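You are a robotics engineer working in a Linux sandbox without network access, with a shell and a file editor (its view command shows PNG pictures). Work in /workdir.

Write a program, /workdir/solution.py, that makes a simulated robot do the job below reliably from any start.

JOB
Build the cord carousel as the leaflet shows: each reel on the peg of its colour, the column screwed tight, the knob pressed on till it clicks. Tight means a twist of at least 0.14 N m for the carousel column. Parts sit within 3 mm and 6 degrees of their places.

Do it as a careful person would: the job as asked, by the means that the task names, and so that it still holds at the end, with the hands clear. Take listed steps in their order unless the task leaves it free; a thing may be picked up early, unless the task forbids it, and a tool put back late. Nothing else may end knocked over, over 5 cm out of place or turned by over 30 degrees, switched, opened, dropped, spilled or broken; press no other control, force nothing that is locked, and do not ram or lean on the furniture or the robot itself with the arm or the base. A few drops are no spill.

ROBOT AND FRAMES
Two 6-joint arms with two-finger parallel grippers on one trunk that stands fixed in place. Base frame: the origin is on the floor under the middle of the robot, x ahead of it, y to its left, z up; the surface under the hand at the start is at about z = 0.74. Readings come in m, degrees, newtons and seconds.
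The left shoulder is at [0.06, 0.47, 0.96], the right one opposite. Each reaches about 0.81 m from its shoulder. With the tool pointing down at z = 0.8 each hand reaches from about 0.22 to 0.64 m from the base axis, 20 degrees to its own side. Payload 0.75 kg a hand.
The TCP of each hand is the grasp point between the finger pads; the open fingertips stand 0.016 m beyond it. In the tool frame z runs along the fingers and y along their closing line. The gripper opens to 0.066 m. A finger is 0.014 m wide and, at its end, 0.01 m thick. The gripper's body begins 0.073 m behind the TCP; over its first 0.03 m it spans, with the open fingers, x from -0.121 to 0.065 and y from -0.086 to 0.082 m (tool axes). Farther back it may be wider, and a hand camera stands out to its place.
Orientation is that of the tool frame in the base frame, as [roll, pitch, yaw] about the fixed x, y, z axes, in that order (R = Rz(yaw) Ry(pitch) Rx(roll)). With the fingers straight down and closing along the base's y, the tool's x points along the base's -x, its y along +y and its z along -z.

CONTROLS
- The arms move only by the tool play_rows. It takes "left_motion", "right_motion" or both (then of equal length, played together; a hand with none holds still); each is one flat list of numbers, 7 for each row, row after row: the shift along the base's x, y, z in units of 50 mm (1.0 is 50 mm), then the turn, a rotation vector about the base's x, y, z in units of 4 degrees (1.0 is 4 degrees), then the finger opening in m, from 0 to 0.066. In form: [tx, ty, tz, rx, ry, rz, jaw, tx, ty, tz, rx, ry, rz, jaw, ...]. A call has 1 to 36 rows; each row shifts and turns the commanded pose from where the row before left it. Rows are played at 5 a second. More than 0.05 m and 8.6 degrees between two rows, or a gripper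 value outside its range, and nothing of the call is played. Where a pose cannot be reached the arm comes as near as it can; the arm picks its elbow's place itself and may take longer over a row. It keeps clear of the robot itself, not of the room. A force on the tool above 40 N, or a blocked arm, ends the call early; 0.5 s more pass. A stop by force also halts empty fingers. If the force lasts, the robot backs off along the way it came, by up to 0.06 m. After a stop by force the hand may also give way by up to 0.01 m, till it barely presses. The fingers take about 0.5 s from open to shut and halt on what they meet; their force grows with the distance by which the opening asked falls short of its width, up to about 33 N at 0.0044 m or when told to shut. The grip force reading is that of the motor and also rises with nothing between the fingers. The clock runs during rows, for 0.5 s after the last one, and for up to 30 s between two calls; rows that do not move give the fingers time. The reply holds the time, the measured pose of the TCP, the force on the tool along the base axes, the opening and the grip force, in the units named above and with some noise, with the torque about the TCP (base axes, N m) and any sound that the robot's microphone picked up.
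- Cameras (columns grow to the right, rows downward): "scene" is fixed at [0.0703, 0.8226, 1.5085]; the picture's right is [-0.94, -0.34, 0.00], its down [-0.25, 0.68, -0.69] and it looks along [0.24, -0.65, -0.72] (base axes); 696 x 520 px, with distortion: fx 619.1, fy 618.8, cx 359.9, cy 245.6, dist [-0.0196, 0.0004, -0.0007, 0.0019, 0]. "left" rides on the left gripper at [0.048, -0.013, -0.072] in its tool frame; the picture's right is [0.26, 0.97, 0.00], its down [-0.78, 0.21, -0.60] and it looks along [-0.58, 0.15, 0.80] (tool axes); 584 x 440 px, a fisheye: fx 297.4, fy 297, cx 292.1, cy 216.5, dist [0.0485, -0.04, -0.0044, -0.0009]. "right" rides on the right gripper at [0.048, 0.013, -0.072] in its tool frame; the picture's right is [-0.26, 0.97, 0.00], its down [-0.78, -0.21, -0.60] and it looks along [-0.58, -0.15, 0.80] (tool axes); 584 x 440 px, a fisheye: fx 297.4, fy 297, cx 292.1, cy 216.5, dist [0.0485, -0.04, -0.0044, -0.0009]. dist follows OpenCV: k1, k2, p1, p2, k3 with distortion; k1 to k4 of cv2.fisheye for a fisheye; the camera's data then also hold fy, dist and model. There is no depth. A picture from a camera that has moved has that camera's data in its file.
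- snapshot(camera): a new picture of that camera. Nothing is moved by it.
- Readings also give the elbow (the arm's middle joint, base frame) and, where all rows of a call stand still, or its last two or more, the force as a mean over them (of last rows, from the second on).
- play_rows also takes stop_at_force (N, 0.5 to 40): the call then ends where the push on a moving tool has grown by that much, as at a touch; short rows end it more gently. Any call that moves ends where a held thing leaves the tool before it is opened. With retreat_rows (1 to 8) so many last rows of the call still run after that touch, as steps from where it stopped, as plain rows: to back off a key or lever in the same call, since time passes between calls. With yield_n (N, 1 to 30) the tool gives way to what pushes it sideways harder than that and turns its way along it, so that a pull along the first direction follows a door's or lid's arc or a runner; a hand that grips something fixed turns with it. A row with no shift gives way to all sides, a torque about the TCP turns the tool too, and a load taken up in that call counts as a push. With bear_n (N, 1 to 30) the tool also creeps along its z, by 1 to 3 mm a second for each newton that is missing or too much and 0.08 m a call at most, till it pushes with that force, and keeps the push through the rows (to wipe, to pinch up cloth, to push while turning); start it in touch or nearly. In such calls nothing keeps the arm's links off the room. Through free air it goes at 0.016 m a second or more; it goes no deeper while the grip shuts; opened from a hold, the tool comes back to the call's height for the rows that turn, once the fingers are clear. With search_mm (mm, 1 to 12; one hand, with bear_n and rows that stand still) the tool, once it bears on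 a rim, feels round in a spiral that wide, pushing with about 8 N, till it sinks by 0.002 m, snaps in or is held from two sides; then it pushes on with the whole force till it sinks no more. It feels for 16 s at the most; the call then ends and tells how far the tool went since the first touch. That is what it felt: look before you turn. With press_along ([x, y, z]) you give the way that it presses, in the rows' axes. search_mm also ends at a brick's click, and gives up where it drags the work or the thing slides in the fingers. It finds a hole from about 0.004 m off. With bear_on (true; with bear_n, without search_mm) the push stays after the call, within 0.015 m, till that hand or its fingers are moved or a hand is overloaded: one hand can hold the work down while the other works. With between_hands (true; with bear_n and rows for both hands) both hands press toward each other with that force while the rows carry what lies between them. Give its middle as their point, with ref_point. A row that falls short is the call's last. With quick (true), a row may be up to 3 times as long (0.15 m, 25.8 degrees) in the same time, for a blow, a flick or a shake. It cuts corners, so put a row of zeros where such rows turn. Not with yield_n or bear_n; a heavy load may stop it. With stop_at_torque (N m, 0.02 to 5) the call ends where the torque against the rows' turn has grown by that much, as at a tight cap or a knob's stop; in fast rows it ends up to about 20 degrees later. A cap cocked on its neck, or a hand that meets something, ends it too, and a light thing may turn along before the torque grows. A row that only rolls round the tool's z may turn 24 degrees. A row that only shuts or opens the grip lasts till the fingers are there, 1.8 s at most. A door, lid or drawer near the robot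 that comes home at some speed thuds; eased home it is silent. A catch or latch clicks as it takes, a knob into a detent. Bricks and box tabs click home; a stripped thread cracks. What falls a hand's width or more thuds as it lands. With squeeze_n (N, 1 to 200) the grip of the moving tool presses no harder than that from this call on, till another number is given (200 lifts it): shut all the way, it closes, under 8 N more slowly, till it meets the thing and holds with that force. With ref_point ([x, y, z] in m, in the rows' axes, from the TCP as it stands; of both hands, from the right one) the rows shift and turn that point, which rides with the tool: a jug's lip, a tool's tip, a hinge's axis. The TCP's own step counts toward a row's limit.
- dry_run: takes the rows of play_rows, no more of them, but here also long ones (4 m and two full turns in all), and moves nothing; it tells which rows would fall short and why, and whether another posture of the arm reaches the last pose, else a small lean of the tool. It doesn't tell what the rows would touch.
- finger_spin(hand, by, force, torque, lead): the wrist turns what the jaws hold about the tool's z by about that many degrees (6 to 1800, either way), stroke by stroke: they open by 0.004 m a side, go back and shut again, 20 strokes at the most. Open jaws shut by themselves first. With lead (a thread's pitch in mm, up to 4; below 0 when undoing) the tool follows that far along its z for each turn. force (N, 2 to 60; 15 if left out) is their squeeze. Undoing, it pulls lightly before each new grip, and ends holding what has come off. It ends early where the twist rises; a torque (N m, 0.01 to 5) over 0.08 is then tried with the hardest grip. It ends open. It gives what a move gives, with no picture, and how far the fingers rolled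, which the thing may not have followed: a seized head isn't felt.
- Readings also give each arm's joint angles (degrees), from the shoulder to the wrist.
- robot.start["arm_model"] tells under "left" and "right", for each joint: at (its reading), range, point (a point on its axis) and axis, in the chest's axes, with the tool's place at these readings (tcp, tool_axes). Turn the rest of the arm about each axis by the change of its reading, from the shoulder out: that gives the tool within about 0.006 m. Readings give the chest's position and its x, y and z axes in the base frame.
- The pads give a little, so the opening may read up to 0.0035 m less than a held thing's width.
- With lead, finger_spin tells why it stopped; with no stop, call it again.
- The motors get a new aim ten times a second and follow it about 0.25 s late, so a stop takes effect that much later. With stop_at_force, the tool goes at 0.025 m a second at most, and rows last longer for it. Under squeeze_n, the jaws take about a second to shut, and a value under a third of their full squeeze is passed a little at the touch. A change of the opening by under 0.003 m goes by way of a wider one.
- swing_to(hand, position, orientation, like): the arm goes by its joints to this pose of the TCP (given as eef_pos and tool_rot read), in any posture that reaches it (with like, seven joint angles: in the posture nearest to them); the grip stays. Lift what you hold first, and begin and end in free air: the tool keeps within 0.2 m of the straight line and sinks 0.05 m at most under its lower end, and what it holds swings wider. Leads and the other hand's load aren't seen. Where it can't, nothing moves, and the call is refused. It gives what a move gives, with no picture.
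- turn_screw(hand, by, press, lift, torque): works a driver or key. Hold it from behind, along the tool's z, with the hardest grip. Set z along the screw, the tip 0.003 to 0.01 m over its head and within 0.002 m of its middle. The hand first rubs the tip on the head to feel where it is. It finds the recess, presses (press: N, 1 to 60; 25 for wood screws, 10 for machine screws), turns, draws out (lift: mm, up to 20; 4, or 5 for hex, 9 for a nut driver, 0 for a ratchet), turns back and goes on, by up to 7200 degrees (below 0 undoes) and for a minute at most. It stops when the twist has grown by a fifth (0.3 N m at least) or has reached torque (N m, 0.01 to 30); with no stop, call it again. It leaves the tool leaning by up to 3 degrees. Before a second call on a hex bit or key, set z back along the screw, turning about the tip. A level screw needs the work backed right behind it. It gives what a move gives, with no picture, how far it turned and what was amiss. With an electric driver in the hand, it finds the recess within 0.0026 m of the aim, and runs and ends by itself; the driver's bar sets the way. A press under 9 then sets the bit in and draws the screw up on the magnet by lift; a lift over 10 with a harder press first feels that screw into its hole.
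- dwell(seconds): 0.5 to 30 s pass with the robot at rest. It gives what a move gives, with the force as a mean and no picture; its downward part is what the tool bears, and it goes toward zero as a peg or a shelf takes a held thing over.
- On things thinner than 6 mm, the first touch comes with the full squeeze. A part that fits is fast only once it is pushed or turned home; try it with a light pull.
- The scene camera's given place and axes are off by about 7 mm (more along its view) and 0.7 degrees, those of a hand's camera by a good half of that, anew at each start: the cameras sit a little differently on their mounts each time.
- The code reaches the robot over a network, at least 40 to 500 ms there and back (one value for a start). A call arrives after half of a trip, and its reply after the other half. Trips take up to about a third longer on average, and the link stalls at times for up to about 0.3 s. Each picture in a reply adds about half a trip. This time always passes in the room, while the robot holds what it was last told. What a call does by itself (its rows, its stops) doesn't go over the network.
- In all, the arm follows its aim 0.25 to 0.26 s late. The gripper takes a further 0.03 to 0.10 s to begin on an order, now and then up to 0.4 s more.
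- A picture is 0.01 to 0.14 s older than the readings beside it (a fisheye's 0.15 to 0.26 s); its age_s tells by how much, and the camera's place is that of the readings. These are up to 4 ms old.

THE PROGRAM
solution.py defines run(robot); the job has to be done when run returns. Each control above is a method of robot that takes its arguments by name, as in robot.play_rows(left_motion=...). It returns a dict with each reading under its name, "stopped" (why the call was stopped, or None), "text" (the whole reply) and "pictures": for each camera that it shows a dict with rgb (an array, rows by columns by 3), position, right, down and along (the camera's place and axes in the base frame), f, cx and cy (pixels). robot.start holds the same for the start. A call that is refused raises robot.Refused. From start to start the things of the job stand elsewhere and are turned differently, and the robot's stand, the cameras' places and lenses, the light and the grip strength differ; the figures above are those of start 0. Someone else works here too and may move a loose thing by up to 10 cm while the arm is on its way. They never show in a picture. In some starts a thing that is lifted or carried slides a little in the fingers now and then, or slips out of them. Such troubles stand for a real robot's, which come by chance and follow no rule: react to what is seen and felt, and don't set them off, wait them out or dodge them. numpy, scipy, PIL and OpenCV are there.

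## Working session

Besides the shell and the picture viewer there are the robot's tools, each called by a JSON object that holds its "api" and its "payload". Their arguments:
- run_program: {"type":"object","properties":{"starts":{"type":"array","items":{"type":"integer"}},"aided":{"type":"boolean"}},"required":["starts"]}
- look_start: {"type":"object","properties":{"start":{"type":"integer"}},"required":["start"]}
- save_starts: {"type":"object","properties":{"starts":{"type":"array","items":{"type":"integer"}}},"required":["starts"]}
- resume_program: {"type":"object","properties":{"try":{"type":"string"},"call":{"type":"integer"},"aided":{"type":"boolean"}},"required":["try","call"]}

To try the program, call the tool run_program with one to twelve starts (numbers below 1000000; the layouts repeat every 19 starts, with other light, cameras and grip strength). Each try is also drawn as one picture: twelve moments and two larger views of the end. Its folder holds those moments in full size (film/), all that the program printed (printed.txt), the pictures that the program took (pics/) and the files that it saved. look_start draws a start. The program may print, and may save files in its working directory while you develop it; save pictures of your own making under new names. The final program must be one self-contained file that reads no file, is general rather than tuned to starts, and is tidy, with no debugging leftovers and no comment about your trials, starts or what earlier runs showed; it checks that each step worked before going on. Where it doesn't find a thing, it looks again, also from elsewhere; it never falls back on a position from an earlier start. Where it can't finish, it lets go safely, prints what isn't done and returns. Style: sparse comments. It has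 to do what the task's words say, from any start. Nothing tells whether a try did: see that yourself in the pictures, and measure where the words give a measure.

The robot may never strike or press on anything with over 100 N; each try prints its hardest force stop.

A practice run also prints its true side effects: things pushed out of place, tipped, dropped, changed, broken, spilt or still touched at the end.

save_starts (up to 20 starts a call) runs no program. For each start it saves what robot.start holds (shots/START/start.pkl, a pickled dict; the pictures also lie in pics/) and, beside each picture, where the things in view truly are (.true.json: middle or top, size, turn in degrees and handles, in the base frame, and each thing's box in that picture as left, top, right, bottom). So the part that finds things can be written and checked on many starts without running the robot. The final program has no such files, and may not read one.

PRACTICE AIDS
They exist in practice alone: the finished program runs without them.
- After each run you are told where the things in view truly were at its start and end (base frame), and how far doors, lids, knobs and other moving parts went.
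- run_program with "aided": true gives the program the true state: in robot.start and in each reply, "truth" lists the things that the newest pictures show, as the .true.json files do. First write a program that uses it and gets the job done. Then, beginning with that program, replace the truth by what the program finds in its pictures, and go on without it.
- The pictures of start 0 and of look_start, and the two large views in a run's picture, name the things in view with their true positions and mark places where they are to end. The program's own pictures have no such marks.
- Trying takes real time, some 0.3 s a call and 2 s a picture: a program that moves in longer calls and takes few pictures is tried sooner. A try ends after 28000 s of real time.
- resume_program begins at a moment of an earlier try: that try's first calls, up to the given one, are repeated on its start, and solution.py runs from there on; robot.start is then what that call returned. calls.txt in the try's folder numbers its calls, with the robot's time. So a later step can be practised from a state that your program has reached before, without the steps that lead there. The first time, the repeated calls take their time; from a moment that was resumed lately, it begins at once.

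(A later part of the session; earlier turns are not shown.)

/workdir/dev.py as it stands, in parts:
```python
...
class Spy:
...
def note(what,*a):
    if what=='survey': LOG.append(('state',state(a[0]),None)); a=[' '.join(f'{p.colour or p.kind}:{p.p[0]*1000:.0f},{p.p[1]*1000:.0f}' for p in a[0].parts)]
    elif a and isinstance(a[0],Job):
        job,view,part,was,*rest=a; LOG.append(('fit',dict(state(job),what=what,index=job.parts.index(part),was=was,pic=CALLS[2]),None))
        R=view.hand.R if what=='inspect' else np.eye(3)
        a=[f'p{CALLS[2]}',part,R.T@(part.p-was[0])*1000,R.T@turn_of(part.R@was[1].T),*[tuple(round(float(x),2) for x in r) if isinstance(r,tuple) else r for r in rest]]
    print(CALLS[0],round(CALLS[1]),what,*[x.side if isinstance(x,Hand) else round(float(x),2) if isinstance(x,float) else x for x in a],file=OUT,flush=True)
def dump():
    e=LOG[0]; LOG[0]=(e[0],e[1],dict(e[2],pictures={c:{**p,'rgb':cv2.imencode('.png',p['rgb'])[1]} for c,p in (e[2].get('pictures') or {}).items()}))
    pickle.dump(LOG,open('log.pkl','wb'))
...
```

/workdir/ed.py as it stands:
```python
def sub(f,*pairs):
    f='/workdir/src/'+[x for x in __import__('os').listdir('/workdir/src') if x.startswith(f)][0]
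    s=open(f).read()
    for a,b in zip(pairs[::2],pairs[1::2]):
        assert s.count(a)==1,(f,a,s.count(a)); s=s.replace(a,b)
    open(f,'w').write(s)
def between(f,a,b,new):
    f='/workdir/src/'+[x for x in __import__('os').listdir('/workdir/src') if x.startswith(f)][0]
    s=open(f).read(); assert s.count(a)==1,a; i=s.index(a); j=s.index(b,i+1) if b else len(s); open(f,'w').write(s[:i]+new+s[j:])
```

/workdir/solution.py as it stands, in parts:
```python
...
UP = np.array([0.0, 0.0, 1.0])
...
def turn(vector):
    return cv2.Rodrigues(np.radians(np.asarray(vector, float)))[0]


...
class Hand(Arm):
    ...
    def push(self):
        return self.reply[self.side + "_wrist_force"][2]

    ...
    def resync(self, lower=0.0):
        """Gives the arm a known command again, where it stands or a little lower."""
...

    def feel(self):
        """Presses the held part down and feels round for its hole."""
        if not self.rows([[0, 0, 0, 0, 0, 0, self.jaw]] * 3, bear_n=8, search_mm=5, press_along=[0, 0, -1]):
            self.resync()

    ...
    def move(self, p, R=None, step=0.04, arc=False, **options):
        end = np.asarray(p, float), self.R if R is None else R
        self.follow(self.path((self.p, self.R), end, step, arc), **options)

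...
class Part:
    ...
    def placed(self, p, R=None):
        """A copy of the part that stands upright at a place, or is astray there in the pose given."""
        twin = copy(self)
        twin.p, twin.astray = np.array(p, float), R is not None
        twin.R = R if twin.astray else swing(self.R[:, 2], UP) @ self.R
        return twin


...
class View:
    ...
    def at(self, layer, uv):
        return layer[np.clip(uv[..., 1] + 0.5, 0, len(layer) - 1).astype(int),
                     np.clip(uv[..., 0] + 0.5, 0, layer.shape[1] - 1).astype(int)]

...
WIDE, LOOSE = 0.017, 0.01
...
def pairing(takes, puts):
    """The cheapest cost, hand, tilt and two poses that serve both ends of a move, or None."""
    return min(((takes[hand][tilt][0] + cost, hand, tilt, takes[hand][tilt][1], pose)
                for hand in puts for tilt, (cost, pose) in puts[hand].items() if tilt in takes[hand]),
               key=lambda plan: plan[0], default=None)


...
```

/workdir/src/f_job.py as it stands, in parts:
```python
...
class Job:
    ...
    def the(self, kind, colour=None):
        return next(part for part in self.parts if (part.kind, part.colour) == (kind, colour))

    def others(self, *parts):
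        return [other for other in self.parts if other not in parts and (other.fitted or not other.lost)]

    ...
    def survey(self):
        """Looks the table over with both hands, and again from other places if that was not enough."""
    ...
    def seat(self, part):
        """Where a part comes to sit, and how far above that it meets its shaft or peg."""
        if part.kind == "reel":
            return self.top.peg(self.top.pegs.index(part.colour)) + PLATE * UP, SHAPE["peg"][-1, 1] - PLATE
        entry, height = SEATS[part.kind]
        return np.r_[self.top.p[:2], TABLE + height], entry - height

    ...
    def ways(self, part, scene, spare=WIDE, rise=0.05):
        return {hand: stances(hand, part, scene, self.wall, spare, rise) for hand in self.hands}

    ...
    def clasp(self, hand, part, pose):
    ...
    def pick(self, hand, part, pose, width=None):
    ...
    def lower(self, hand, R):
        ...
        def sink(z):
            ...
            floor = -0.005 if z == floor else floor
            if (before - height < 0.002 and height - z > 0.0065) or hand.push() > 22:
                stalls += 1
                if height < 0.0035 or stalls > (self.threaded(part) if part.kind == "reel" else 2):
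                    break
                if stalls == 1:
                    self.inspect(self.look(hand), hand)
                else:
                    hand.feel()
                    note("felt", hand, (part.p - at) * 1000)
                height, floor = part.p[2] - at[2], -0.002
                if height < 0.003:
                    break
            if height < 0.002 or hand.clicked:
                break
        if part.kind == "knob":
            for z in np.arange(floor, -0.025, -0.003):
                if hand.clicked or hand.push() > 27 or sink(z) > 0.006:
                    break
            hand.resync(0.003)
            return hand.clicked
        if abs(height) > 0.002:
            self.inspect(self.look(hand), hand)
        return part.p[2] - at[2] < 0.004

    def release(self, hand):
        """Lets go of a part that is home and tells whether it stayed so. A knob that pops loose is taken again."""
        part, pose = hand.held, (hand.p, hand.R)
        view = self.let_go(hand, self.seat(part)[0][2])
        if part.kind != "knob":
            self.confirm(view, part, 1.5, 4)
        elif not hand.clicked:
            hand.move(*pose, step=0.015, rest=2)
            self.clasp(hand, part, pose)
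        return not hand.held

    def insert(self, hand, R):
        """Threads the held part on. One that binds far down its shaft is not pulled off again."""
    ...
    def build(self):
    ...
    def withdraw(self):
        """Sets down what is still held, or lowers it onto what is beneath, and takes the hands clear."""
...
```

```bash
cd /workdir; tail -45 runs/039_start9/notes.txt | cut -c1-190; grep -E "setback|found" runs/039_start5/notes.txt | cut -c1-150
```

```text
350 715 down left [ 2.6 -2.2 14. ] 6 [2.0, -2.7, 9.7]
351 715 inspect p73 knob [-0.2 -0.2 -0. ] [ 0.2  0.4 -0.1] (0.32, 0.55, 0.52, 0.47, 0.42, 0.47, 0.47, 0.48, 0.28, 0.16)
352 717 down left [ 3.5 -3.3 14.1] 4 [3.3, -3.4, 12.2]
353 727 ! play_rows stopped in row 3 (left hand): it sank and bears again, or is held from two sides; the commanded pose is now the measured one heard: snap
354 728 felt left [-0.7 -0.5  1.1]
360 736 shut left 32.7
361 738 ! play_rows None heard: pop
363 740 inspect p75 knob [-0.6 -0.  -1.8] [ 0.1 -1.  -0.1] (0.32, 0.66, 0.65)
363 740 sight p75 small turntable [ 0.1 -0.2  0. ] [ 0.   0.  -0.1] (0.7, 329.0)
366 744 inspect p76 knob [0.5 0.1 0.1] [-0.2 -0.9  0.1] (0.32, 0.62, 0.58)
366 744 over left [-0.3  0.5  8.4]
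370 749 settled left [0.6 1.2 3. ]
371 750 down left [ 2.3 -1.6 13.8] 5 [0.8, -2.0, 10.0]
372 750 inspect p77 knob [-0.6  0.   0.3] [ 0.  -1.4 -0. ] (0.32, 0.58, 0.55, 0.51, 0.05, 0.45, 0.51, 0.5, 0.29, 0.18)
373 752 down left [ 2.8 -2.3 13.8] 4 [-8.0, 8.8, 5.0]
374 759 ! play_rows stopped in row 3 (left hand): it sank and bears again, or is held from two sides; the commanded pose is now the measured one heard: snap
375 760 felt left [-1.  -0.1  1.1]
380 765 ! play_rows None heard: pop
385 773 shut left 31.9
386 774 down left [-1.5 -0.1 -0. ] -2 [-11.7, 11.7, 3.3]
387 775 ! play_rows None heard: snap
387 775 down left [-1.3 -0.3 -1.1] -5 [-4.9, 4.2, 9.8]
393 784 shut left 32.6
394 785 ! play_rows None heard: pop
396 787 inspect p80 knob [-0.2  0.4 -1.7] [ 0.2 -0.  -0.1] (0.32, 0.63, 0.65)
396 787 sight p80 small turntable [-0.7  0.2  0. ] [0.  0.  0.1] (0.7, 326.0)
399 791 inspect p81 knob [ 0.3  0.2 -0. ] [-0.2 -0.7  0.1] (0.32, 0.62, 0.59)
399 791 over left [-0.6  0.1  7.7]
402 795 settled left [-0.6  0.1  2.5]
403 796 down left [ 1.  -1.8 13. ] 5 [-1.4, 0.8, 10.2]
404 796 inspect p82 knob [ 0.4  0.2 -0.3] [-0.2  0.8  0.1] (0.32, 0.58, 0.55, 0.5, 0.46, 0.5, 0.48, 0.5, 0.35, 0.17)
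405 798 down left [ 1.3 -1.8 10.1] 3 [-2.3, 1.1, 9.1]
406 800 down left [ 0.7 -1.   2.9] 0 [-4.1, 3.8, 3.5]
407 801 down left [ 0.8 -1.2  2.4] -2 [-9.5, 10.2, 2.4]
408 802 down left [ 0.9 -1.2  1.1] -5 [-5.5, 5.5, 9.0]
409 803 down left [ 0.8 -1.2  1.2] -5 [-8.6, 9.1, 4.7]
410 805 down left [ 1.  -1.3  1. ] -8 [-3.8, 4.1, 14.0]
411 806 down left [ 1.1 -1.4  0.9] -11 [-3.9, 4.8, 16.3]
412 807 down left [ 2.1 -1.8  0.8] -14 [-7.1, 7.6, 18.7]
413 809 down left [ 2.3 -2.   0.7] -17 [-11.2, 11.6, 19.7]
414 811 down left [ 2.6 -2.3  0.7] -20 [-14.0, 16.9, 19.8]
415 812 down left [ 3.5 -3.4  0.6] -23 [-11.5, 11.2, 23.1]
418 822 inspect p83 knob [ 2.1  0.1 -2.5] [ 0.   5.2 -0. ] (0.32, 0.72, 0.69)
420 824 set left [ 2.  -0.7  1.5]
423 829 sight p84 knob [-0.2 -0.8  0. ] [0. 0. 0.] (0.71, 95.0)
59 133 setback the foot is not where it should be
72 154 found p31 foot [ 34.5 -69.  -69.3] [0. 0. 0.] 0.0 False
```

```bash
cd /workdir; for f in runs/02[2589]_*/notes.txt runs/032*/notes.txt runs/036*/notes.txt; do awk '/plan knob/{p=1} p&&/ down /{match($0,/\] -?[0-9]+ \[/); z=substr($0,RSTART+2,RLENGTH-4); split($0,a,/[][]/); n=split(a[2],b," "); s=s" "b[n]">"z} p&&/felt/{s=s" F"} p&&/snap/{s=s" *"} p&&/setback/{s=s" SB"} END{printf "%s | ", s}' $f; done; echo
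```

```text
 9.5>9 * 0.3>0 |  6.7>7 * 0.9>-2 |  6.8>6 2.3>-2 * 1.2>-5 |  4.6>5 * 1.8>-2 |  12.4>6 10.4>2 2.5>0 1.5>-2 * 0.4>-5 |  11.1>6 10.>1 * F |  4.1>5 * 2.1>-2 |  6.9>7 * 1.2>-2 |  6.2>6 * 1.5>-2 |  11.7>7 10.5>2 * F |  7.4>8 * 2.1>-2 |  11.4>7 3.3>1 * 1.1>-2 |  3.1>5 * 1.1>-2 |  4.6>6 * 0.9>-2 |  3.7>7 * 2.4>-2 |  6.7>6 * 2.9>-2 |  8.>8 * 1.4>-2 |  10.4>4 * 0.9>0 |  * 3.4>6 |  6.6>6 * 1.1>-2 |  7.2>8 * 0.8>-2 |  3.4>3 * 1.5>-2 |  10.9>6 * 1.>1 |  10.4>6 2.3>0 * 1.3>-2 |  13.>7 2.7>3 * 1.6>-2 |  7.8>7 * 0.6>-2 |  5.4>6 * 1.7>-2 |  14.5>6 14.2>4 * F |  6.5>7 * 1.7>-2 |  6.6>7 * 1.2>-2 |  7.1>6 * 1.1>-2 |  6.9>8 * 0.8>-2 |  6.6>7 * 1.5>-2 |  7.7>6 * 0.8>-2 |  6.4>6 * 0.9>-2 |  11.3>6 10.2>1 * 1.>0 |  10.7>5 4.6>1 * 3.5>-2 |  11.3>7 3.8>1 3.1>-2 1.3>-5 1.2>-5 1.1>-8 1.>-11 0.9>-14 0.8>-17 0.8>-20 SB 6.8>6 * 1.5>-2 |  6.>6 * 1.>-2 |  5.3>6 * 0.7>-2 |  3.2>6 * 1.1>-2 |  9.8>7 0.8>0 * -0.5>-2 |  10.8>8 1.9>1 * 0.5>-2 |  11.9>6 9.7>2 3.1>0 * 1.9>-2 |  5.>6 * -0.7>-2 |  7.1>6 * 2.4>-2 |  6.4>6 * 1.4>-2 |  10.6>5 * 1.1>1 |  10.9>5 2.4>1 * 1.3>-2 |  13.6>8 12.2>4 2.>1 * 0.4>-2 |  7.6>7 * 1.1>-2 |  6.1>7 * 1.4>-2 |  6.1>6 * 1.2>-2 |  5.2>5 * 0.9>-2 |  11.7>6 6.>2 * 1.2>-2 |  14.1>5 14.6>4 * F |  9.1>7 1.>-1 * 0.6>-2 |  7.2>6 * 1.1>-2 |  10.3>5 9.3>0 * -0.1>-1 |  4.9>7 * 1.4>-2 |  10.2>5 1.8>0 * 0.2>-2 | 
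```

```bash
cd /workdir; python - <<'EOF'
from ed import *
sub('f','''            for z in np.arange(floor, -0.025, -0.003):
                if hand.clicked or hand.push() > 27 or sink(z) > 0.006:
                    break
            hand.resync(0.003)
            return hand.clicked
''','''            for z in (-0.002, -0.005, -0.008):
                if not hand.clicked and z <= floor and height < 0.006:
                    height = sink(z)
            if not hand.clicked and height < 0.006:
                hand.feel(14)
                note("felt", hand, (part.p - at) * 1000)
            hand.resync(0.003)
            return hand.clicked or height < 0.004
''','''hand.feel()
''','''hand.feel(8)
''','''"""Lets go of a part that is home and tells whether it stayed so. A knob that pops loose is taken again."""''',
'''"""Lets go of a part that is down and tells whether it is home. A knob off its catch is gripped anew."""''')
sub('b','def feel(self):','def feel(self, force):','bear_n=8','bear_n=force')
EOF
sed -n '/    def lower/,/    def put_back/p' src/f_job.py
cat > x14.py <<'EOF'
def run(robot):
    robot=Spy(robot); job=Job(robot)
    try:
        job.survey(); job.steps=[s for s in job.steps if s[0] not in('reel','knob')]; job.build()
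        part=job.the('knob'); at,depth=job.seat(part)
        puts=job.ways(part.placed(at),job.others(part),LOOSE,depth+0.02); takes=job.ways(part,job.parts)
        big={h:{t:v for t,v in puts[h].items() if t>=30} for h in puts}
        _,hand,tilt,take,put=pairing(takes,big) or pairing(takes,puts); s=hand.side; R=put[1]; print(s,tilt)
        job.pick(hand,part,take)
        plain=job.let_go; poses=[]; carry=hand.carrying; skew=[np.zeros(3),np.zeros(3)]
        def let_go(h,level):
            poses.append((h.p,h.R)); skew[:]=np.zeros((2,3)); print('  release',h.clicked); return plain(h,level)
        def carrying(p,R,axis=UP):
            deep=p[2]-at[2]<0.004 and part.p[2]-at[2]<0.009
            return carry(p+deep*skew[0],R,turn(deep*skew[1])@axis)
        job.let_go=let_go; hand.carrying=carrying
        x,y=np.cross(R[:,1],UP),R[:,1]
        for k,sk in enumerate([(0*x,5*y),(0*x,-5*y),(0*x,4*x),(.004*x,0*x),(-.004*x,0*x),(0*x,0*x)]):
            skew[:]=sk; print(k); note('cycle',k)
            try: job.insert(hand,R)
            except Setback as e: print(e)
            if k<5:
                if not hand.held: hand.move(*poses[-1],step=0.015,rest=2); job.clasp(hand,part,poses[-1])
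                hand.move(hand.p+0.03*UP,step=0.01,free=False,rest=1)
    except Exception: print(traceback.format_exc()[-600:])
    finally: job.withdraw(); dump()
EOF
cat src/*.py dev.py x14.py > solution.py
```

```text
    def lower(self, hand, R):
        """Slides the held part home. Where it stalls, rights it and then feels round. Tells whether it got there."""
        part = hand.held
        at, depth = self.seat(part)

        def sink(z):
            try:
                hand.move(*hand.carrying(at + z * UP, R), step=0.008, free=False, rest=1)
            except Setback:
                if not hand.held:
                    raise
            note("down", hand, (part.p - at) * 1000, round(z * 1000), hand.reply[hand.side + "_wrist_force"])
            return part.p[2] - at[2]

        height, floor, stalls = part.p[2] - at[2], -0.002, 0
        for _ in range(16):
            before, z = height, max(height - 0.01, floor)
            height = sink(z)
            floor = -0.005 if z == floor else floor
            if (before - height < 0.002 and height - z > 0.0065) or hand.push() > 22:
                stalls += 1
                if height < 0.0035 or stalls > (self.threaded(part) if part.kind == "reel" else 2):
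                    break
                if stalls == 1:
                    self.inspect(self.look(hand), hand)
                else:
                    hand.feel(8)
                    note("felt", hand, (part.p - at) * 1000)
                height, floor = part.p[2] - at[2], -0.002
                if height < 0.003:
                    break
            if height < 0.002 or hand.clicked:
                break
        if part.kind == "knob":
            for z in (-0.002, -0.005, -0.008):
                if not hand.clicked and z <= floor and height < 0.006:
                    height = sink(z)
            if not hand.clicked and height < 0.006:
                hand.feel(14)
                note("felt", hand, (part.p - at) * 1000)
            hand.resync(0.003)
            return hand.clicked or height < 0.004
        if abs(height) > 0.002:
            self.inspect(self.look(hand), hand)
        return part.p[2] - at[2] < 0.004

    def release(self, hand):
        """Lets go of a part that is down and tells whether it is home. A knob off its catch is gripped anew."""
        part, pose = hand.held, (hand.p, hand.R)
        view = self.let_go(hand, self.seat(part)[0][2])
        if part.kind != "knob":
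            self.confirm(view, part, 1.5, 4)
        elif not hand.clicked:
            hand.move(*pose, step=0.015, rest=2)
            self.clasp(hand, part, pose)
        return not hand.held

    def insert(self, hand, R):
        """Threads the held part on. One that binds far down its shaft is not pulled off again."""
        part, hand.clicked = hand.held, False
        for _ in range(3):
            self.aim(hand, R)
            for _ in range(3):
                if not self.lower(hand, R):
                    break
                if self.release(hand):
                    return
            if self.threaded(part, 0.008):
                break
            at, depth = self.seat(part)
            hand.move(hand.p + (at[2] + depth + 0.012 - part.p[2]) * UP, step=0.01, free=False)
        raise Setback(f"the {part} does not slide home")

    def put_back(self, hand):
```

{"api": "run_program", "payload": {"starts": [9,5,17]}}

```text
start 9: the program ran to its end; ended at 879 s after 449 calls; force stops 0; side effects: none; picture: runs/040_start9/film.png
truly, at the start (base frame, m): carousel foot middle [0.46, 0.05, 0.775], turned -90.0 degrees; thrust ring middle [0.331, 0.041, 0.745], turned -164.0 degrees; large turntable middle [0.627, 0.254, 0.757], turned 8.0 degrees; satin cord reel middle [0.431, -0.375, 0.763], turned -92.0 degrees; satin cord reel middle [0.322, 0.238, 0.763], turned -41.0 degrees; satin cord reel middle [0.408, 0.321, 0.763], turned -156.0 degrees; satin cord reel middle [0.358, -0.177, 0.763], turned 148.0 degrees; satin cord reel middle [0.45, 0.216, 0.763], turned 71.0 degrees; small turntable middle [0.619, -0.294, 0.757], turned -151.0 degrees; satin cord reel middle [0.358, -0.094, 0.763], turned -32.0 degrees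; satin cord reel middle [0.519, 0.458, 0.763], turned 99.0 degrees; satin cord reel middle [0.451, -0.101, 0.763], turned -29.0 degrees; satin cord reel middle [0.387, 0.415, 0.763], turned -51.0 degrees; satin cord reel middle [0.36, -0.294, 0.763], turned -67.0 degrees; carousel column middle [0.59, -0.059, 0.787], turned 94.0 degrees; carousel knob middle [0.616, 0.062, 0.761], turned 128.0 degrees
truly, at the end (base frame, m): carousel foot middle [0.46, 0.05, 0.775], turned -90.0 degrees; large turntable middle [0.46, 0.05, 0.789], turned -17.0 degrees; satin cord reel middle [0.431, -0.375, 0.763], turned -92.0 degrees; satin cord reel middle [0.322, 0.238, 0.763], turned -41.0 degrees; satin cord reel middle [0.408, 0.321, 0.763], turned -156.0 degrees; satin cord reel middle [0.358, -0.177, 0.763], turned 148.0 degrees; satin cord reel middle [0.45, 0.216, 0.763], turned 71.0 degrees; small turntable middle [0.46, 0.05, 0.87], turned -127.0 degrees; satin cord reel middle [0.358, -0.094, 0.763], turned -32.0 degrees; satin cord reel middle [0.519, 0.458, 0.763], turned 99.0 degrees; satin cord reel middle [0.451, -0.101, 0.763], turned -29.0 degrees; satin cord reel middle [0.387, 0.415, 0.763], turned -51.0 degrees; satin cord reel middle [0.36, -0.294, 0.763], turned -67.0 degrees; carousel knob middle [0.46, 0.05, 0.899], turned 100.0 degrees
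left 30
0
  release True
1
  release True
2
  release True
3
  release True
4
  release True
5
  release True

start 5: the program ran to its end; ended at 561 s after 267 calls; force stops 0; side effects: none; picture: runs/040_start5/film.png
truly, at the start (base frame, m): carousel foot middle [0.41, 0.1, 0.775], turned -90.0 degrees; thrust ring middle [0.293, 0.086, 0.745], turned -61.0 degrees; large turntable middle [0.576, 0.35, 0.757], turned 173.0 degrees; satin cord reel middle [0.351, -0.087, 0.763], turned -162.0 degrees; satin cord reel middle [0.275, 0.16, 0.763], turned -143.0 degrees; satin cord reel middle [0.303, 0.456, 0.763], turned 142.0 degrees; satin cord reel middle [0.438, -0.292, 0.763], turned -131.0 degrees; satin cord reel middle [0.421, 0.251, 0.763], turned -71.0 degrees; small turntable middle [0.585, -0.127, 0.757], turned 8.0 degrees; satin cord reel middle [0.287, -0.012, 0.763], turned 105.0 degrees; satin cord reel middle [0.401, 0.361, 0.763], turned -41.0 degrees; satin cord reel middle [0.413, -0.168, 0.763], turned 13.0 degrees; satin cord reel middle [0.309, 0.37, 0.763], turned 31.0 degrees; satin cord reel middle [0.311, -0.17, 0.763], turned -138.0 degrees; carousel column middle [0.547, 0.029, 0.787], turned -101.0 degrees; carousel knob middle [0.641, 0.088, 0.761], turned 44.0 degrees
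truly, at the end (base frame, m): carousel foot middle [0.41, 0.1, 0.775], turned -90.0 degrees; large turntable middle [0.41, 0.1, 0.789], turned 138.0 degrees; satin cord reel middle [0.351, -0.087, 0.763], turned -162.0 degrees; satin cord reel middle [0.283, 0.217, 0.763], turned -136.0 degrees; satin cord reel middle [0.303, 0.456, 0.763], turned 142.0 degrees; satin cord reel middle [0.438, -0.292, 0.763], turned -131.0 degrees; satin cord reel middle [0.421, 0.251, 0.763], turned -71.0 degrees; small turntable middle [0.41, 0.1, 0.87], turned 16.0 degrees; satin cord reel middle [0.287, -0.012, 0.763], turned 105.0 degrees; satin cord reel middle [0.401, 0.361, 0.763], turned -41.0 degrees; satin cord reel middle [0.413, -0.168, 0.763], turned 13.0 degrees; satin cord reel middle [0.309, 0.37, 0.763], turned 31.0 degrees; satin cord reel middle [0.311, -0.17, 0.763], turned -138.0 degrees; carousel column middle [0.41, 0.1, 0.844], turned -105.0 degrees; carousel knob middle [0.586, 0.036, 0.761], turned 46.0 degrees
left 36
Traceback (most recent call last):
  File "solution.py", line 1896, in run
    job.pick(hand,part,take)
    ~~~~~~~~^^^^^^^^^^^^^^^^
  File "solution.py", line 1507, in pick
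    self.confirm(view, part, 2, 2)
    ~~~~~~~~~~~~^^^^^^^^^^^^^^^^^^
  File "solution.py", line 1214, in confirm
    raise Setback(f"the {part} is not where it should be")
<run_path>.Setback: the knob is not where it should be

start 17: the program ran to its end; ended at 820 s after 495 calls; force stops 0; side effects: none; picture: runs/040_start17/film.png
truly, at the start (base frame, m): carousel foot middle [0.492, 0.017, 0.775], turned -95.0 degrees; thrust ring middle [0.624, 0.042, 0.745], turned -154.0 degrees; large turntable middle [0.578, 0.241, 0.757], turned -72.0 degrees; satin cord reel middle [0.356, -0.161, 0.763], turned -74.0 degrees; satin cord reel middle [0.348, 0.168, 0.763], turned 88.0 degrees; satin cord reel middle [0.406, 0.357, 0.763], turned 71.0 degrees; satin cord reel middle [0.496, -0.284, 0.763], turned 35.0 degrees; satin cord reel middle [0.365, 0.457, 0.763], turned -107.0 degrees; small turntable middle [0.644, -0.188, 0.757], turned 1.0 degrees; satin cord reel middle [0.356, -0.036, 0.763], turned 133.0 degrees; satin cord reel middle [0.542, 0.449, 0.763], turned 123.0 degrees; satin cord reel middle [0.436, -0.173, 0.763], turned 21.0 degrees; satin cord reel middle [0.367, 0.277, 0.763], turned 32.0 degrees; satin cord reel middle [0.409, -0.253, 0.763], turned -9.0 degrees; carousel column middle [0.326, 0.102, 0.787], turned -159.0 degrees; carousel knob middle [0.412, 0.199, 0.761], turned 29.0 degrees
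truly, at the end (base frame, m): carousel foot middle [0.493, 0.019, 0.775], turned -93.0 degrees; large turntable middle [0.493, 0.019, 0.789], turned -93.0 degrees; satin cord reel middle [0.356, -0.161, 0.763], turned -74.0 degrees; satin cord reel middle [0.348, 0.168, 0.763], turned 88.0 degrees; satin cord reel middle [0.406, 0.357, 0.763], turned 71.0 degrees; satin cord reel middle [0.496, -0.284, 0.763], turned 35.0 degrees; satin cord reel middle [0.365, 0.457, 0.763], turned -107.0 degrees; small turntable middle [0.493, 0.019, 0.87], turned 2.0 degrees; satin cord reel middle [0.356, -0.036, 0.763], turned 133.0 degrees; satin cord reel middle [0.542, 0.449, 0.763], turned 123.0 degrees; satin cord reel middle [0.436, -0.173, 0.763], turned 21.0 degrees; satin cord reel middle [0.367, 0.277, 0.763], turned 32.0 degrees; satin cord reel middle [0.409, -0.253, 0.763], turned -9.0 degrees; carousel knob middle [0.493, 0.019, 0.899], turned 77.0 degrees
left 30
0
  release True
1
  release True
2
  release True
3
  release True
4
  release True
5
  release True
```

```bash
cd /workdir && ls && cp -r src src_v6 && wc -l src/*.py && cat build.py
```

```text
bad0.pkl
bad1.pkl
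bad_0_7.pkl
build.py
cases0.pkl
cases1.pkl
dev.py
e1.py
e2.py
e3.py
e4.py
e5.py
ed.py
final_030.py
ins.py
j0.txt
j1.txt
lay.py
lg.py
m1.txt
m1a.txt
m1b.txt
m2.txt
m2a.txt
m2b.txt
mont.py
mos.png
mos.py
o0.txt
o0n.txt
o1.txt
o1n.txt
o2.txt
off.py
old
overs.py
pics
rep.sh
rt.pkl
runs
shots
slides.py
solution.py
src
src_v1
src_v2
src_v3
src_v4
src_v5
st.py
start0
t10.py
t11.py
t12.py
t13.py
t14.py
t15.py
t16.py
t17.py
t18.py
t19.py
t2.py
t20.py
t21.py
t22.py
t23.py
t24.py
t25.py
t26.py
t27.py
t28.py
t29.py
t30.py
t31.py
t32.py
t33.py
t4.py
t5.py
t6.py
t7.py
t8.py
t9.py
v
vw.py
x1.py
x10.py
x11.py
x12.py
x13.py
x14.py
x2.py
x3.py
x4.py
x5.py
x6.py
x7.py
x8.py
x9.py
  147 src/a_arm.py
  155 src/b_hand.py
  597 src/c_see.py
   16 src/d_views.py
  172 src/e_plan.py
  741 src/f_job.py
   14 src/g_run.py
 1842 total
import glob,re
s=''.join(open(f).read() for f in sorted(glob.glob('/workdir/src/*.py')))
s=re.sub(r' *finally:\n *note\(.*\n','',s)
s=re.sub(r'(?m)^ *note\(.*\n','',s)
assert 'note(' not in s
compile(s,'s','exec'); open('/workdir/solution.py','w').write(s); print(s.count('\n'),'lines')
```

```bash
cd /workdir && cat src/a_arm.py src/b_hand.py
```

```text
"""Builds the cord carousel with two soft arms and their hand cameras. Units: metres and degrees."""
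from contextlib import suppress
from copy import copy
from itertools import combinations, product

import cv2
import numpy as np
from scipy.optimize import least_squares, linear_sum_assignment
from scipy.spatial.transform import Rotation

TABLE = 0.74
OPEN = 0.066
UP = np.array([0.0, 0.0, 1.0])
DOWN = np.diag([-1.0, 1.0, -1.0])
norm = np.linalg.norm


class Trouble(Exception):
    """A step did not work out."""


class Setback(Exception):
    """A move did not work out and is to be planned anew."""


def rx(a):
    c, s = np.cos(np.radians(a)), np.sin(np.radians(a))
    return np.array([[1, 0, 0], [0, c, -s], [0, s, c]])


def ry(a):
    c, s = np.cos(np.radians(a)), np.sin(np.radians(a))
    return np.array([[c, 0, s], [0, 1, 0], [-s, 0, c]])


def rz(a):
    c, s = np.cos(np.radians(a)), np.sin(np.radians(a))
    return np.array([[c, -s, 0], [s, c, 0], [0, 0, 1]])


def turn(vector):
    return cv2.Rodrigues(np.radians(np.asarray(vector, float)))[0]


def turn_of(R):
    return Rotation.from_matrix(R).as_rotvec(degrees=True)


def swing(a, b):
    """The shortest turn that takes one direction to another."""
    axis = np.cross(a, b)
    return turn(axis / (norm(axis) + 1e-12) * np.degrees(np.arctan2(norm(axis), a @ b)))


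def wrap(a, period=360):
    return (a + period / 2) % period - period / 2


def bearing(v):
    return np.degrees(np.arctan2(v[1], v[0]))


def tool(heading, tilt):
    """Fingers down and closing level, leaning outward by tilt toward heading."""
    return rz(heading) @ ry(-tilt) @ DOWN


# ---------------------------------------------------------------- arms

UPPER, OFFSET, FORE, HAND = 0.3, 0.0596, 0.3, 0.2
LIMITS = np.array([[-175, 175], [-104, 70], [2, 178], [-175, 175], [-105, 126], [-175, 175]])
FLANGE = ry(90)


class Arm:
    """Kinematics. The errors are joint zeros (6), base pose (6) and camera mount (6), in degrees and mm."""

    def __init__(self, side):
        self.side = side
        self.sign = 1 if side == "right" else -1
        self.shoulder = np.array([0.06, -0.47 * self.sign, 0.96])
        self.errors, self.caution = np.zeros(18), 0.0
        self.mount = np.array([0.0483, 0.0129 * self.sign, -0.0721]), rz(90 + 14.85 * self.sign) @ rx(-36.67)

    def elbow(self, q):
        return self.shoulder + rz(self.sign * q[0]) @ ry(q[1]) @ [OFFSET, 0, UPPER]

    def forward(self, q):
        R = rz(self.sign * q[0]) @ ry(q[1] + q[2] - 90)
        p = self.elbow(q) + FORE * R[:, 0]
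        R = R @ rx(self.sign * q[3]) @ ry(q[4]) @ rx(self.sign * q[5])
        return p + HAND * R[:, 0], R @ FLANGE

    def inverse(self, p, R):
        w = p - HAND * R[:, 2] - self.shoulder
        upper, d = np.hypot(UPPER, OFFSET), norm(w)
        crook = np.degrees(np.arctan2(OFFSET, UPPER))
        at_shoulder = np.degrees(np.arccos(np.clip((upper**2 + d**2 - FORE**2) / (2 * upper * d), -1, 1)))
        at_elbow = np.degrees(np.arccos(np.clip((upper**2 + FORE**2 - d**2) / (2 * upper * FORE), -1, 1)))
        q1 = np.degrees(np.arctan2(np.hypot(w[0], w[1]), w[2])) - at_shoulder - crook
        q2 = 180 - at_elbow + crook
        M = (rz(bearing(w)) @ ry(q1 + q2 - 90)).T @ R @ FLANGE.T
        q3, q4, q5 = np.degrees([np.arctan2(M[1, 0], -M[2, 0]), np.arccos(np.clip(M[0, 0], -1, 1)),
                                 np.arctan2(M[0, 1], M[0, 2])])
        return np.array([self.sign * bearing(w), q1, q2, self.sign * q3, q4, self.sign * q5])

    def pose(self, q, errors=None):
        """Where the tool truly is at these joint readings."""
        e = self.errors if errors is None else errors
        p, R = self.forward(q + e[:6])
        B = turn(e[9:12])
        return B @ (p - self.shoulder) + self.shoulder + e[6:9] / 1000, B @ R

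    def joints(self, p, R):
        """The joint readings at which the tool truly is at this pose."""
        e = self.errors
        B = turn(e[9:12])
        return self.inverse(B.T @ (p - self.shoulder - e[6:9] / 1000) + self.shoulder, B.T @ R) - e[:6]

    def lens(self, errors=None):
        e = self.errors if errors is None else errors
        return self.mount[0] + e[12:15] / 1000, turn(e[15:18]) @ self.mount[1]

    def camera(self, q, errors=None):
        p, R = self.pose(q, errors)
        place, axes = self.lens(errors)
        return p + R @ place, R @ axes

    def slack(self, p, R):
        """Roughly the degrees left to the nearest joint limit, straight elbow or straight wrist."""
        q = self.joints(p, R)
        low, high = np.sort([q, q + self.errors[:6]], axis=0)
        return min((np.minimum(q - LIMITS[:, 0], LIMITS[:, 1] - q)[[0, 2, 3, 4, 5]]).min() - 5,
                   0.75 * (LIMITS[1, 1] - 0.5 - high[1]), low[2] - 27, 0.7 * (low[4] * np.cos(np.radians(q[3])) - 7))

    def berth(self, p, R, balls):
        """How far balls that ride with the tool stay from the robot's own front, as the robot reckons it."""
        p, R = self.forward(self.joints(p, R))
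        x, _, z = (p + balls[:, :3] @ R.T).T - balls[:, 3]
        return (x - np.interp(z, [0.825, 0.835, 0.9, 0.95], [0.2, 0.168, 0.168, 0.1])).min() - self.caution

    def heading(self, p):
        return bearing(np.asarray(p)[:2] - self.shoulder[:2])

    def beyond(self, p, R):
        """The tool's heading against the arm's own."""
        return wrap(bearing(R[:, 1]) - 90 - self.heading(p))


class Hand(Arm):
    """Moves an arm to true poses. The command leads each joint by what gravity and friction hold it back."""

    def __init__(self, robot, side):
        super().__init__(side)
        self.robot = robot
        self.jaw = OPEN
        self.aim = None
        self.held = self.hold = self.width = None
        self.learned, self.clicked, self.knocks = np.zeros((2, 6)), False, 0
        self.read(robot.start)

    def listen(self, reply):
        """A catch snaps as it takes and pops as it lets go."""
        heard = str(reply.get("heard", ""))
        self.clicked = "pop" not in heard and (self.clicked or "snap" in heard)
        return reply

    def read(self, reply):
        self.reply = self.listen(reply)
        R = Rotation.from_euler("xyz", reply[self.side + "_tool_rot"], degrees=True).as_matrix()
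        self.q = self.inverse(np.array(reply[self.side + "_eef_pos"]), R)
        self.p, self.R = self.pose(self.q)
        self.opening = reply[self.side + "_opening"]
        if self.held:
            self.held.p, self.held.R = self.p + self.R @ self.hold[0], self.R @ self.hold[1]

    def take(self, part):
        """From now on the part rides with the tool."""
        self.held, self.hold = part, (self.R.T @ (part.p - self.p), self.R.T @ part.R)

    def grip(self, jaw, **options):
        self.jaw = min(jaw, OPEN)
        for _ in range(2):
            if not self.rows([[0, 0, 0, 0, 0, 0, self.jaw]] * 4, **options):
                break

    def twist(self):
        """The torque that resists a clockwise turn of the tool."""
        return -float(self.reply[self.side + "_ft_torque"] @ self.R[:, 2])

    def push(self):
        return self.reply[self.side + "_wrist_force"][2]

    def carrying(self, at, R, axis=UP):
        """The pose near R in which the held part is at a place, upright or along another axis."""
        R = swing(R @ self.hold[1][:, 2], axis) @ R
        return at - R @ self.hold[0], R

    def lags(self, q):
        """Reading minus command of each joint while it turns backward and forward."""
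        forearm = FORE * np.sin(np.radians(q[1] + q[2]))
        reach = forearm + OFFSET * np.cos(np.radians(q[1])) + UPPER * np.sin(np.radians(q[1]))
        sag = np.array([0, 2.9 * reach - 0.3, 1.4 * forearm, 0, 0.05, 0])
        friction = np.array([0.1, 0.1 + 1.5 * reach, 0.42, 0.2, 0.22, 0.2])
        return np.array([sag + friction, sag - friction]) + self.learned

    def resync(self, lower=0.0):
        """Gives the arm a known command again, where it stands or a little lower."""
        p, R = self.forward(self.q - self.lags(self.q).mean(0))
        p = p - lower * UP
        angles = Rotation.from_matrix(R).as_euler("xyz", degrees=True).tolist()
        for rise in (0, 0.005, 0.012, 0.025):
            try:
                self.read(self.robot.swing_to(hand=self.side, position=(p + rise * UP).tolist(), orientation=angles))
            except self.robot.Refused:
                continue
            self.aim = p + rise * UP, R
            return
        self.aim = p, R

    def rows(self, rows, **options):
        """Plays rows. Tells why they were cut short, if they were."""
        before = self.p
        self.read(self.robot.play_rows(**{self.side + "_motion": np.ravel(rows).tolist()}, **options))
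        why = self.reply["stopped"] or ("out of reach" in self.reply["text"] and "out of reach")
        self.caution += 0.006 * ("robot's body" in self.reply["text"])
        self.knocks += "passed its limit" in str(why)
        if self.held and (self.opening < self.width / 2 or "left the tool" in str(why)):
            part, self.held = self.held, None
            part.p, part.R, part.lost = np.r_[(0.8 * part.p + 0.2 * before)[:2], TABLE], np.eye(3), True
            self.resync()
            raise Setback(f"the {part} slipped out of the fingers")
        if why:
            self.resync()
        return why

    def play(self, aims, **options):
        rows, (p0, R0) = [], self.aim
        for p, R in aims:
            n = int(max(norm(p - p0) / 0.049, norm(turn_of(R @ R0.T)) / 8.5)) + 1
            rows += [[*(p - p0) / 0.05 / n, *turn_of(R @ R0.T) / 4 / n, self.jaw]] * n
            p0, R0 = p, R
        for k in range(0, len(rows), 36):
            why = self.rows(rows[k:k + 36], **options)
            if why:
                raise Setback(f"the {self.side} arm was held up: {why}")
        self.aim = p0, R0

    def feel(self, force):
        """Presses the held part down and feels round for its hole."""
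        if not self.rows([[0, 0, 0, 0, 0, 0, self.jaw]] * 3, bear_n=force, search_mm=5, press_along=[0, 0, -1]):
            self.resync()

    def follow(self, poses, rest=0, free=True, **options):
        """Plays true poses, one a row, but with more rows where elbow or wrist is nearly straight."""
        q0, aims = self.q, []
        lag = self.q - self.inverse(*self.aim)
        travel = np.zeros(6)
        for pose in poses:
            q = self.joints(*pose)
            step = q - q0
            back, forth = self.lags(q)
            share = np.clip(abs(step) / 0.04 - 0.25, 0, 1)
            lag = lag + share * (np.where(step > 0, forth, back) - lag)
            travel = np.where(step * travel > 0, travel, 0) + step
            rows = int(max(7 * abs(step[2]) / max(min(q[2], q0[2]) - 20, 10), abs(step[3]) / 15)) + 1
            aims += [self.forward(q - lag - step * k / rows) for k in range(rows)[::-1]]
            q0 = q
        self.play(aims + aims[-1:] * rest, **options)
        if free:
            for j in np.flatnonzero(abs(travel) > 0.05):
                way, miss = int(travel[j] > 0), np.clip(self.q[j] - q0[j], -0.6, 0.6)
                self.learned[way, j] += 0.5 * miss
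                self.learned[1 - way, j] += 0.2 * miss

    def path(self, start, end, step, arc=False):
        """Poses from start to end, along a line or round the shoulder, easing in and out."""
        (p0, R0), (p1, R1) = start, end
        sweep = wrap(self.heading(p1) - self.heading(p0)) if arc else 0
        roll = self.beyond(*end) - self.beyond(*start) if arc else 0
        near = rz(-sweep) @ (p1 - self.shoulder) + self.shoulder
        spin = turn_of(R0.T @ rz(-sweep - roll) @ R1)
        length = np.hypot(norm(near - p0), np.radians(sweep) * norm((p0 + near)[:2] / 2 - self.shoulder[:2]))
        n = int(1.3 * max(length / step, np.hypot(norm(spin), max(abs(roll), abs(sweep + roll))) / 7)) + 1
        poses = []
        for t in np.arange(1, n + 1) / n:
            t = 0.4 * t + 0.6 * t * t * (3 - 2 * t)
            p = rz(t * sweep) @ (p0 + t * (near - p0) - self.shoulder) + self.shoulder
            poses.append((p, rz(t * (sweep + roll)) @ R0 @ turn(t * spin)))
        return poses

    def move(self, p, R=None, step=0.04, arc=False, **options):
        end = np.asarray(p, float), self.R if R is None else R
        self.follow(self.path((self.p, self.R), end, step, arc), **options)

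    def settle(self, p, R, point, tolerance, tries=4):
        """Corrects until a point that rides with the tool is within tolerance of its aim, seen from above."""
        for k in range(tries + 1):
            miss = self.p + self.R @ point - p - R @ point
            if k == tries or (norm(miss[:2]) < tolerance and abs(miss[2]) < 0.001 + tolerance):
                return norm(miss[:2])
            self.follow([(p, R)], rest=1)
```

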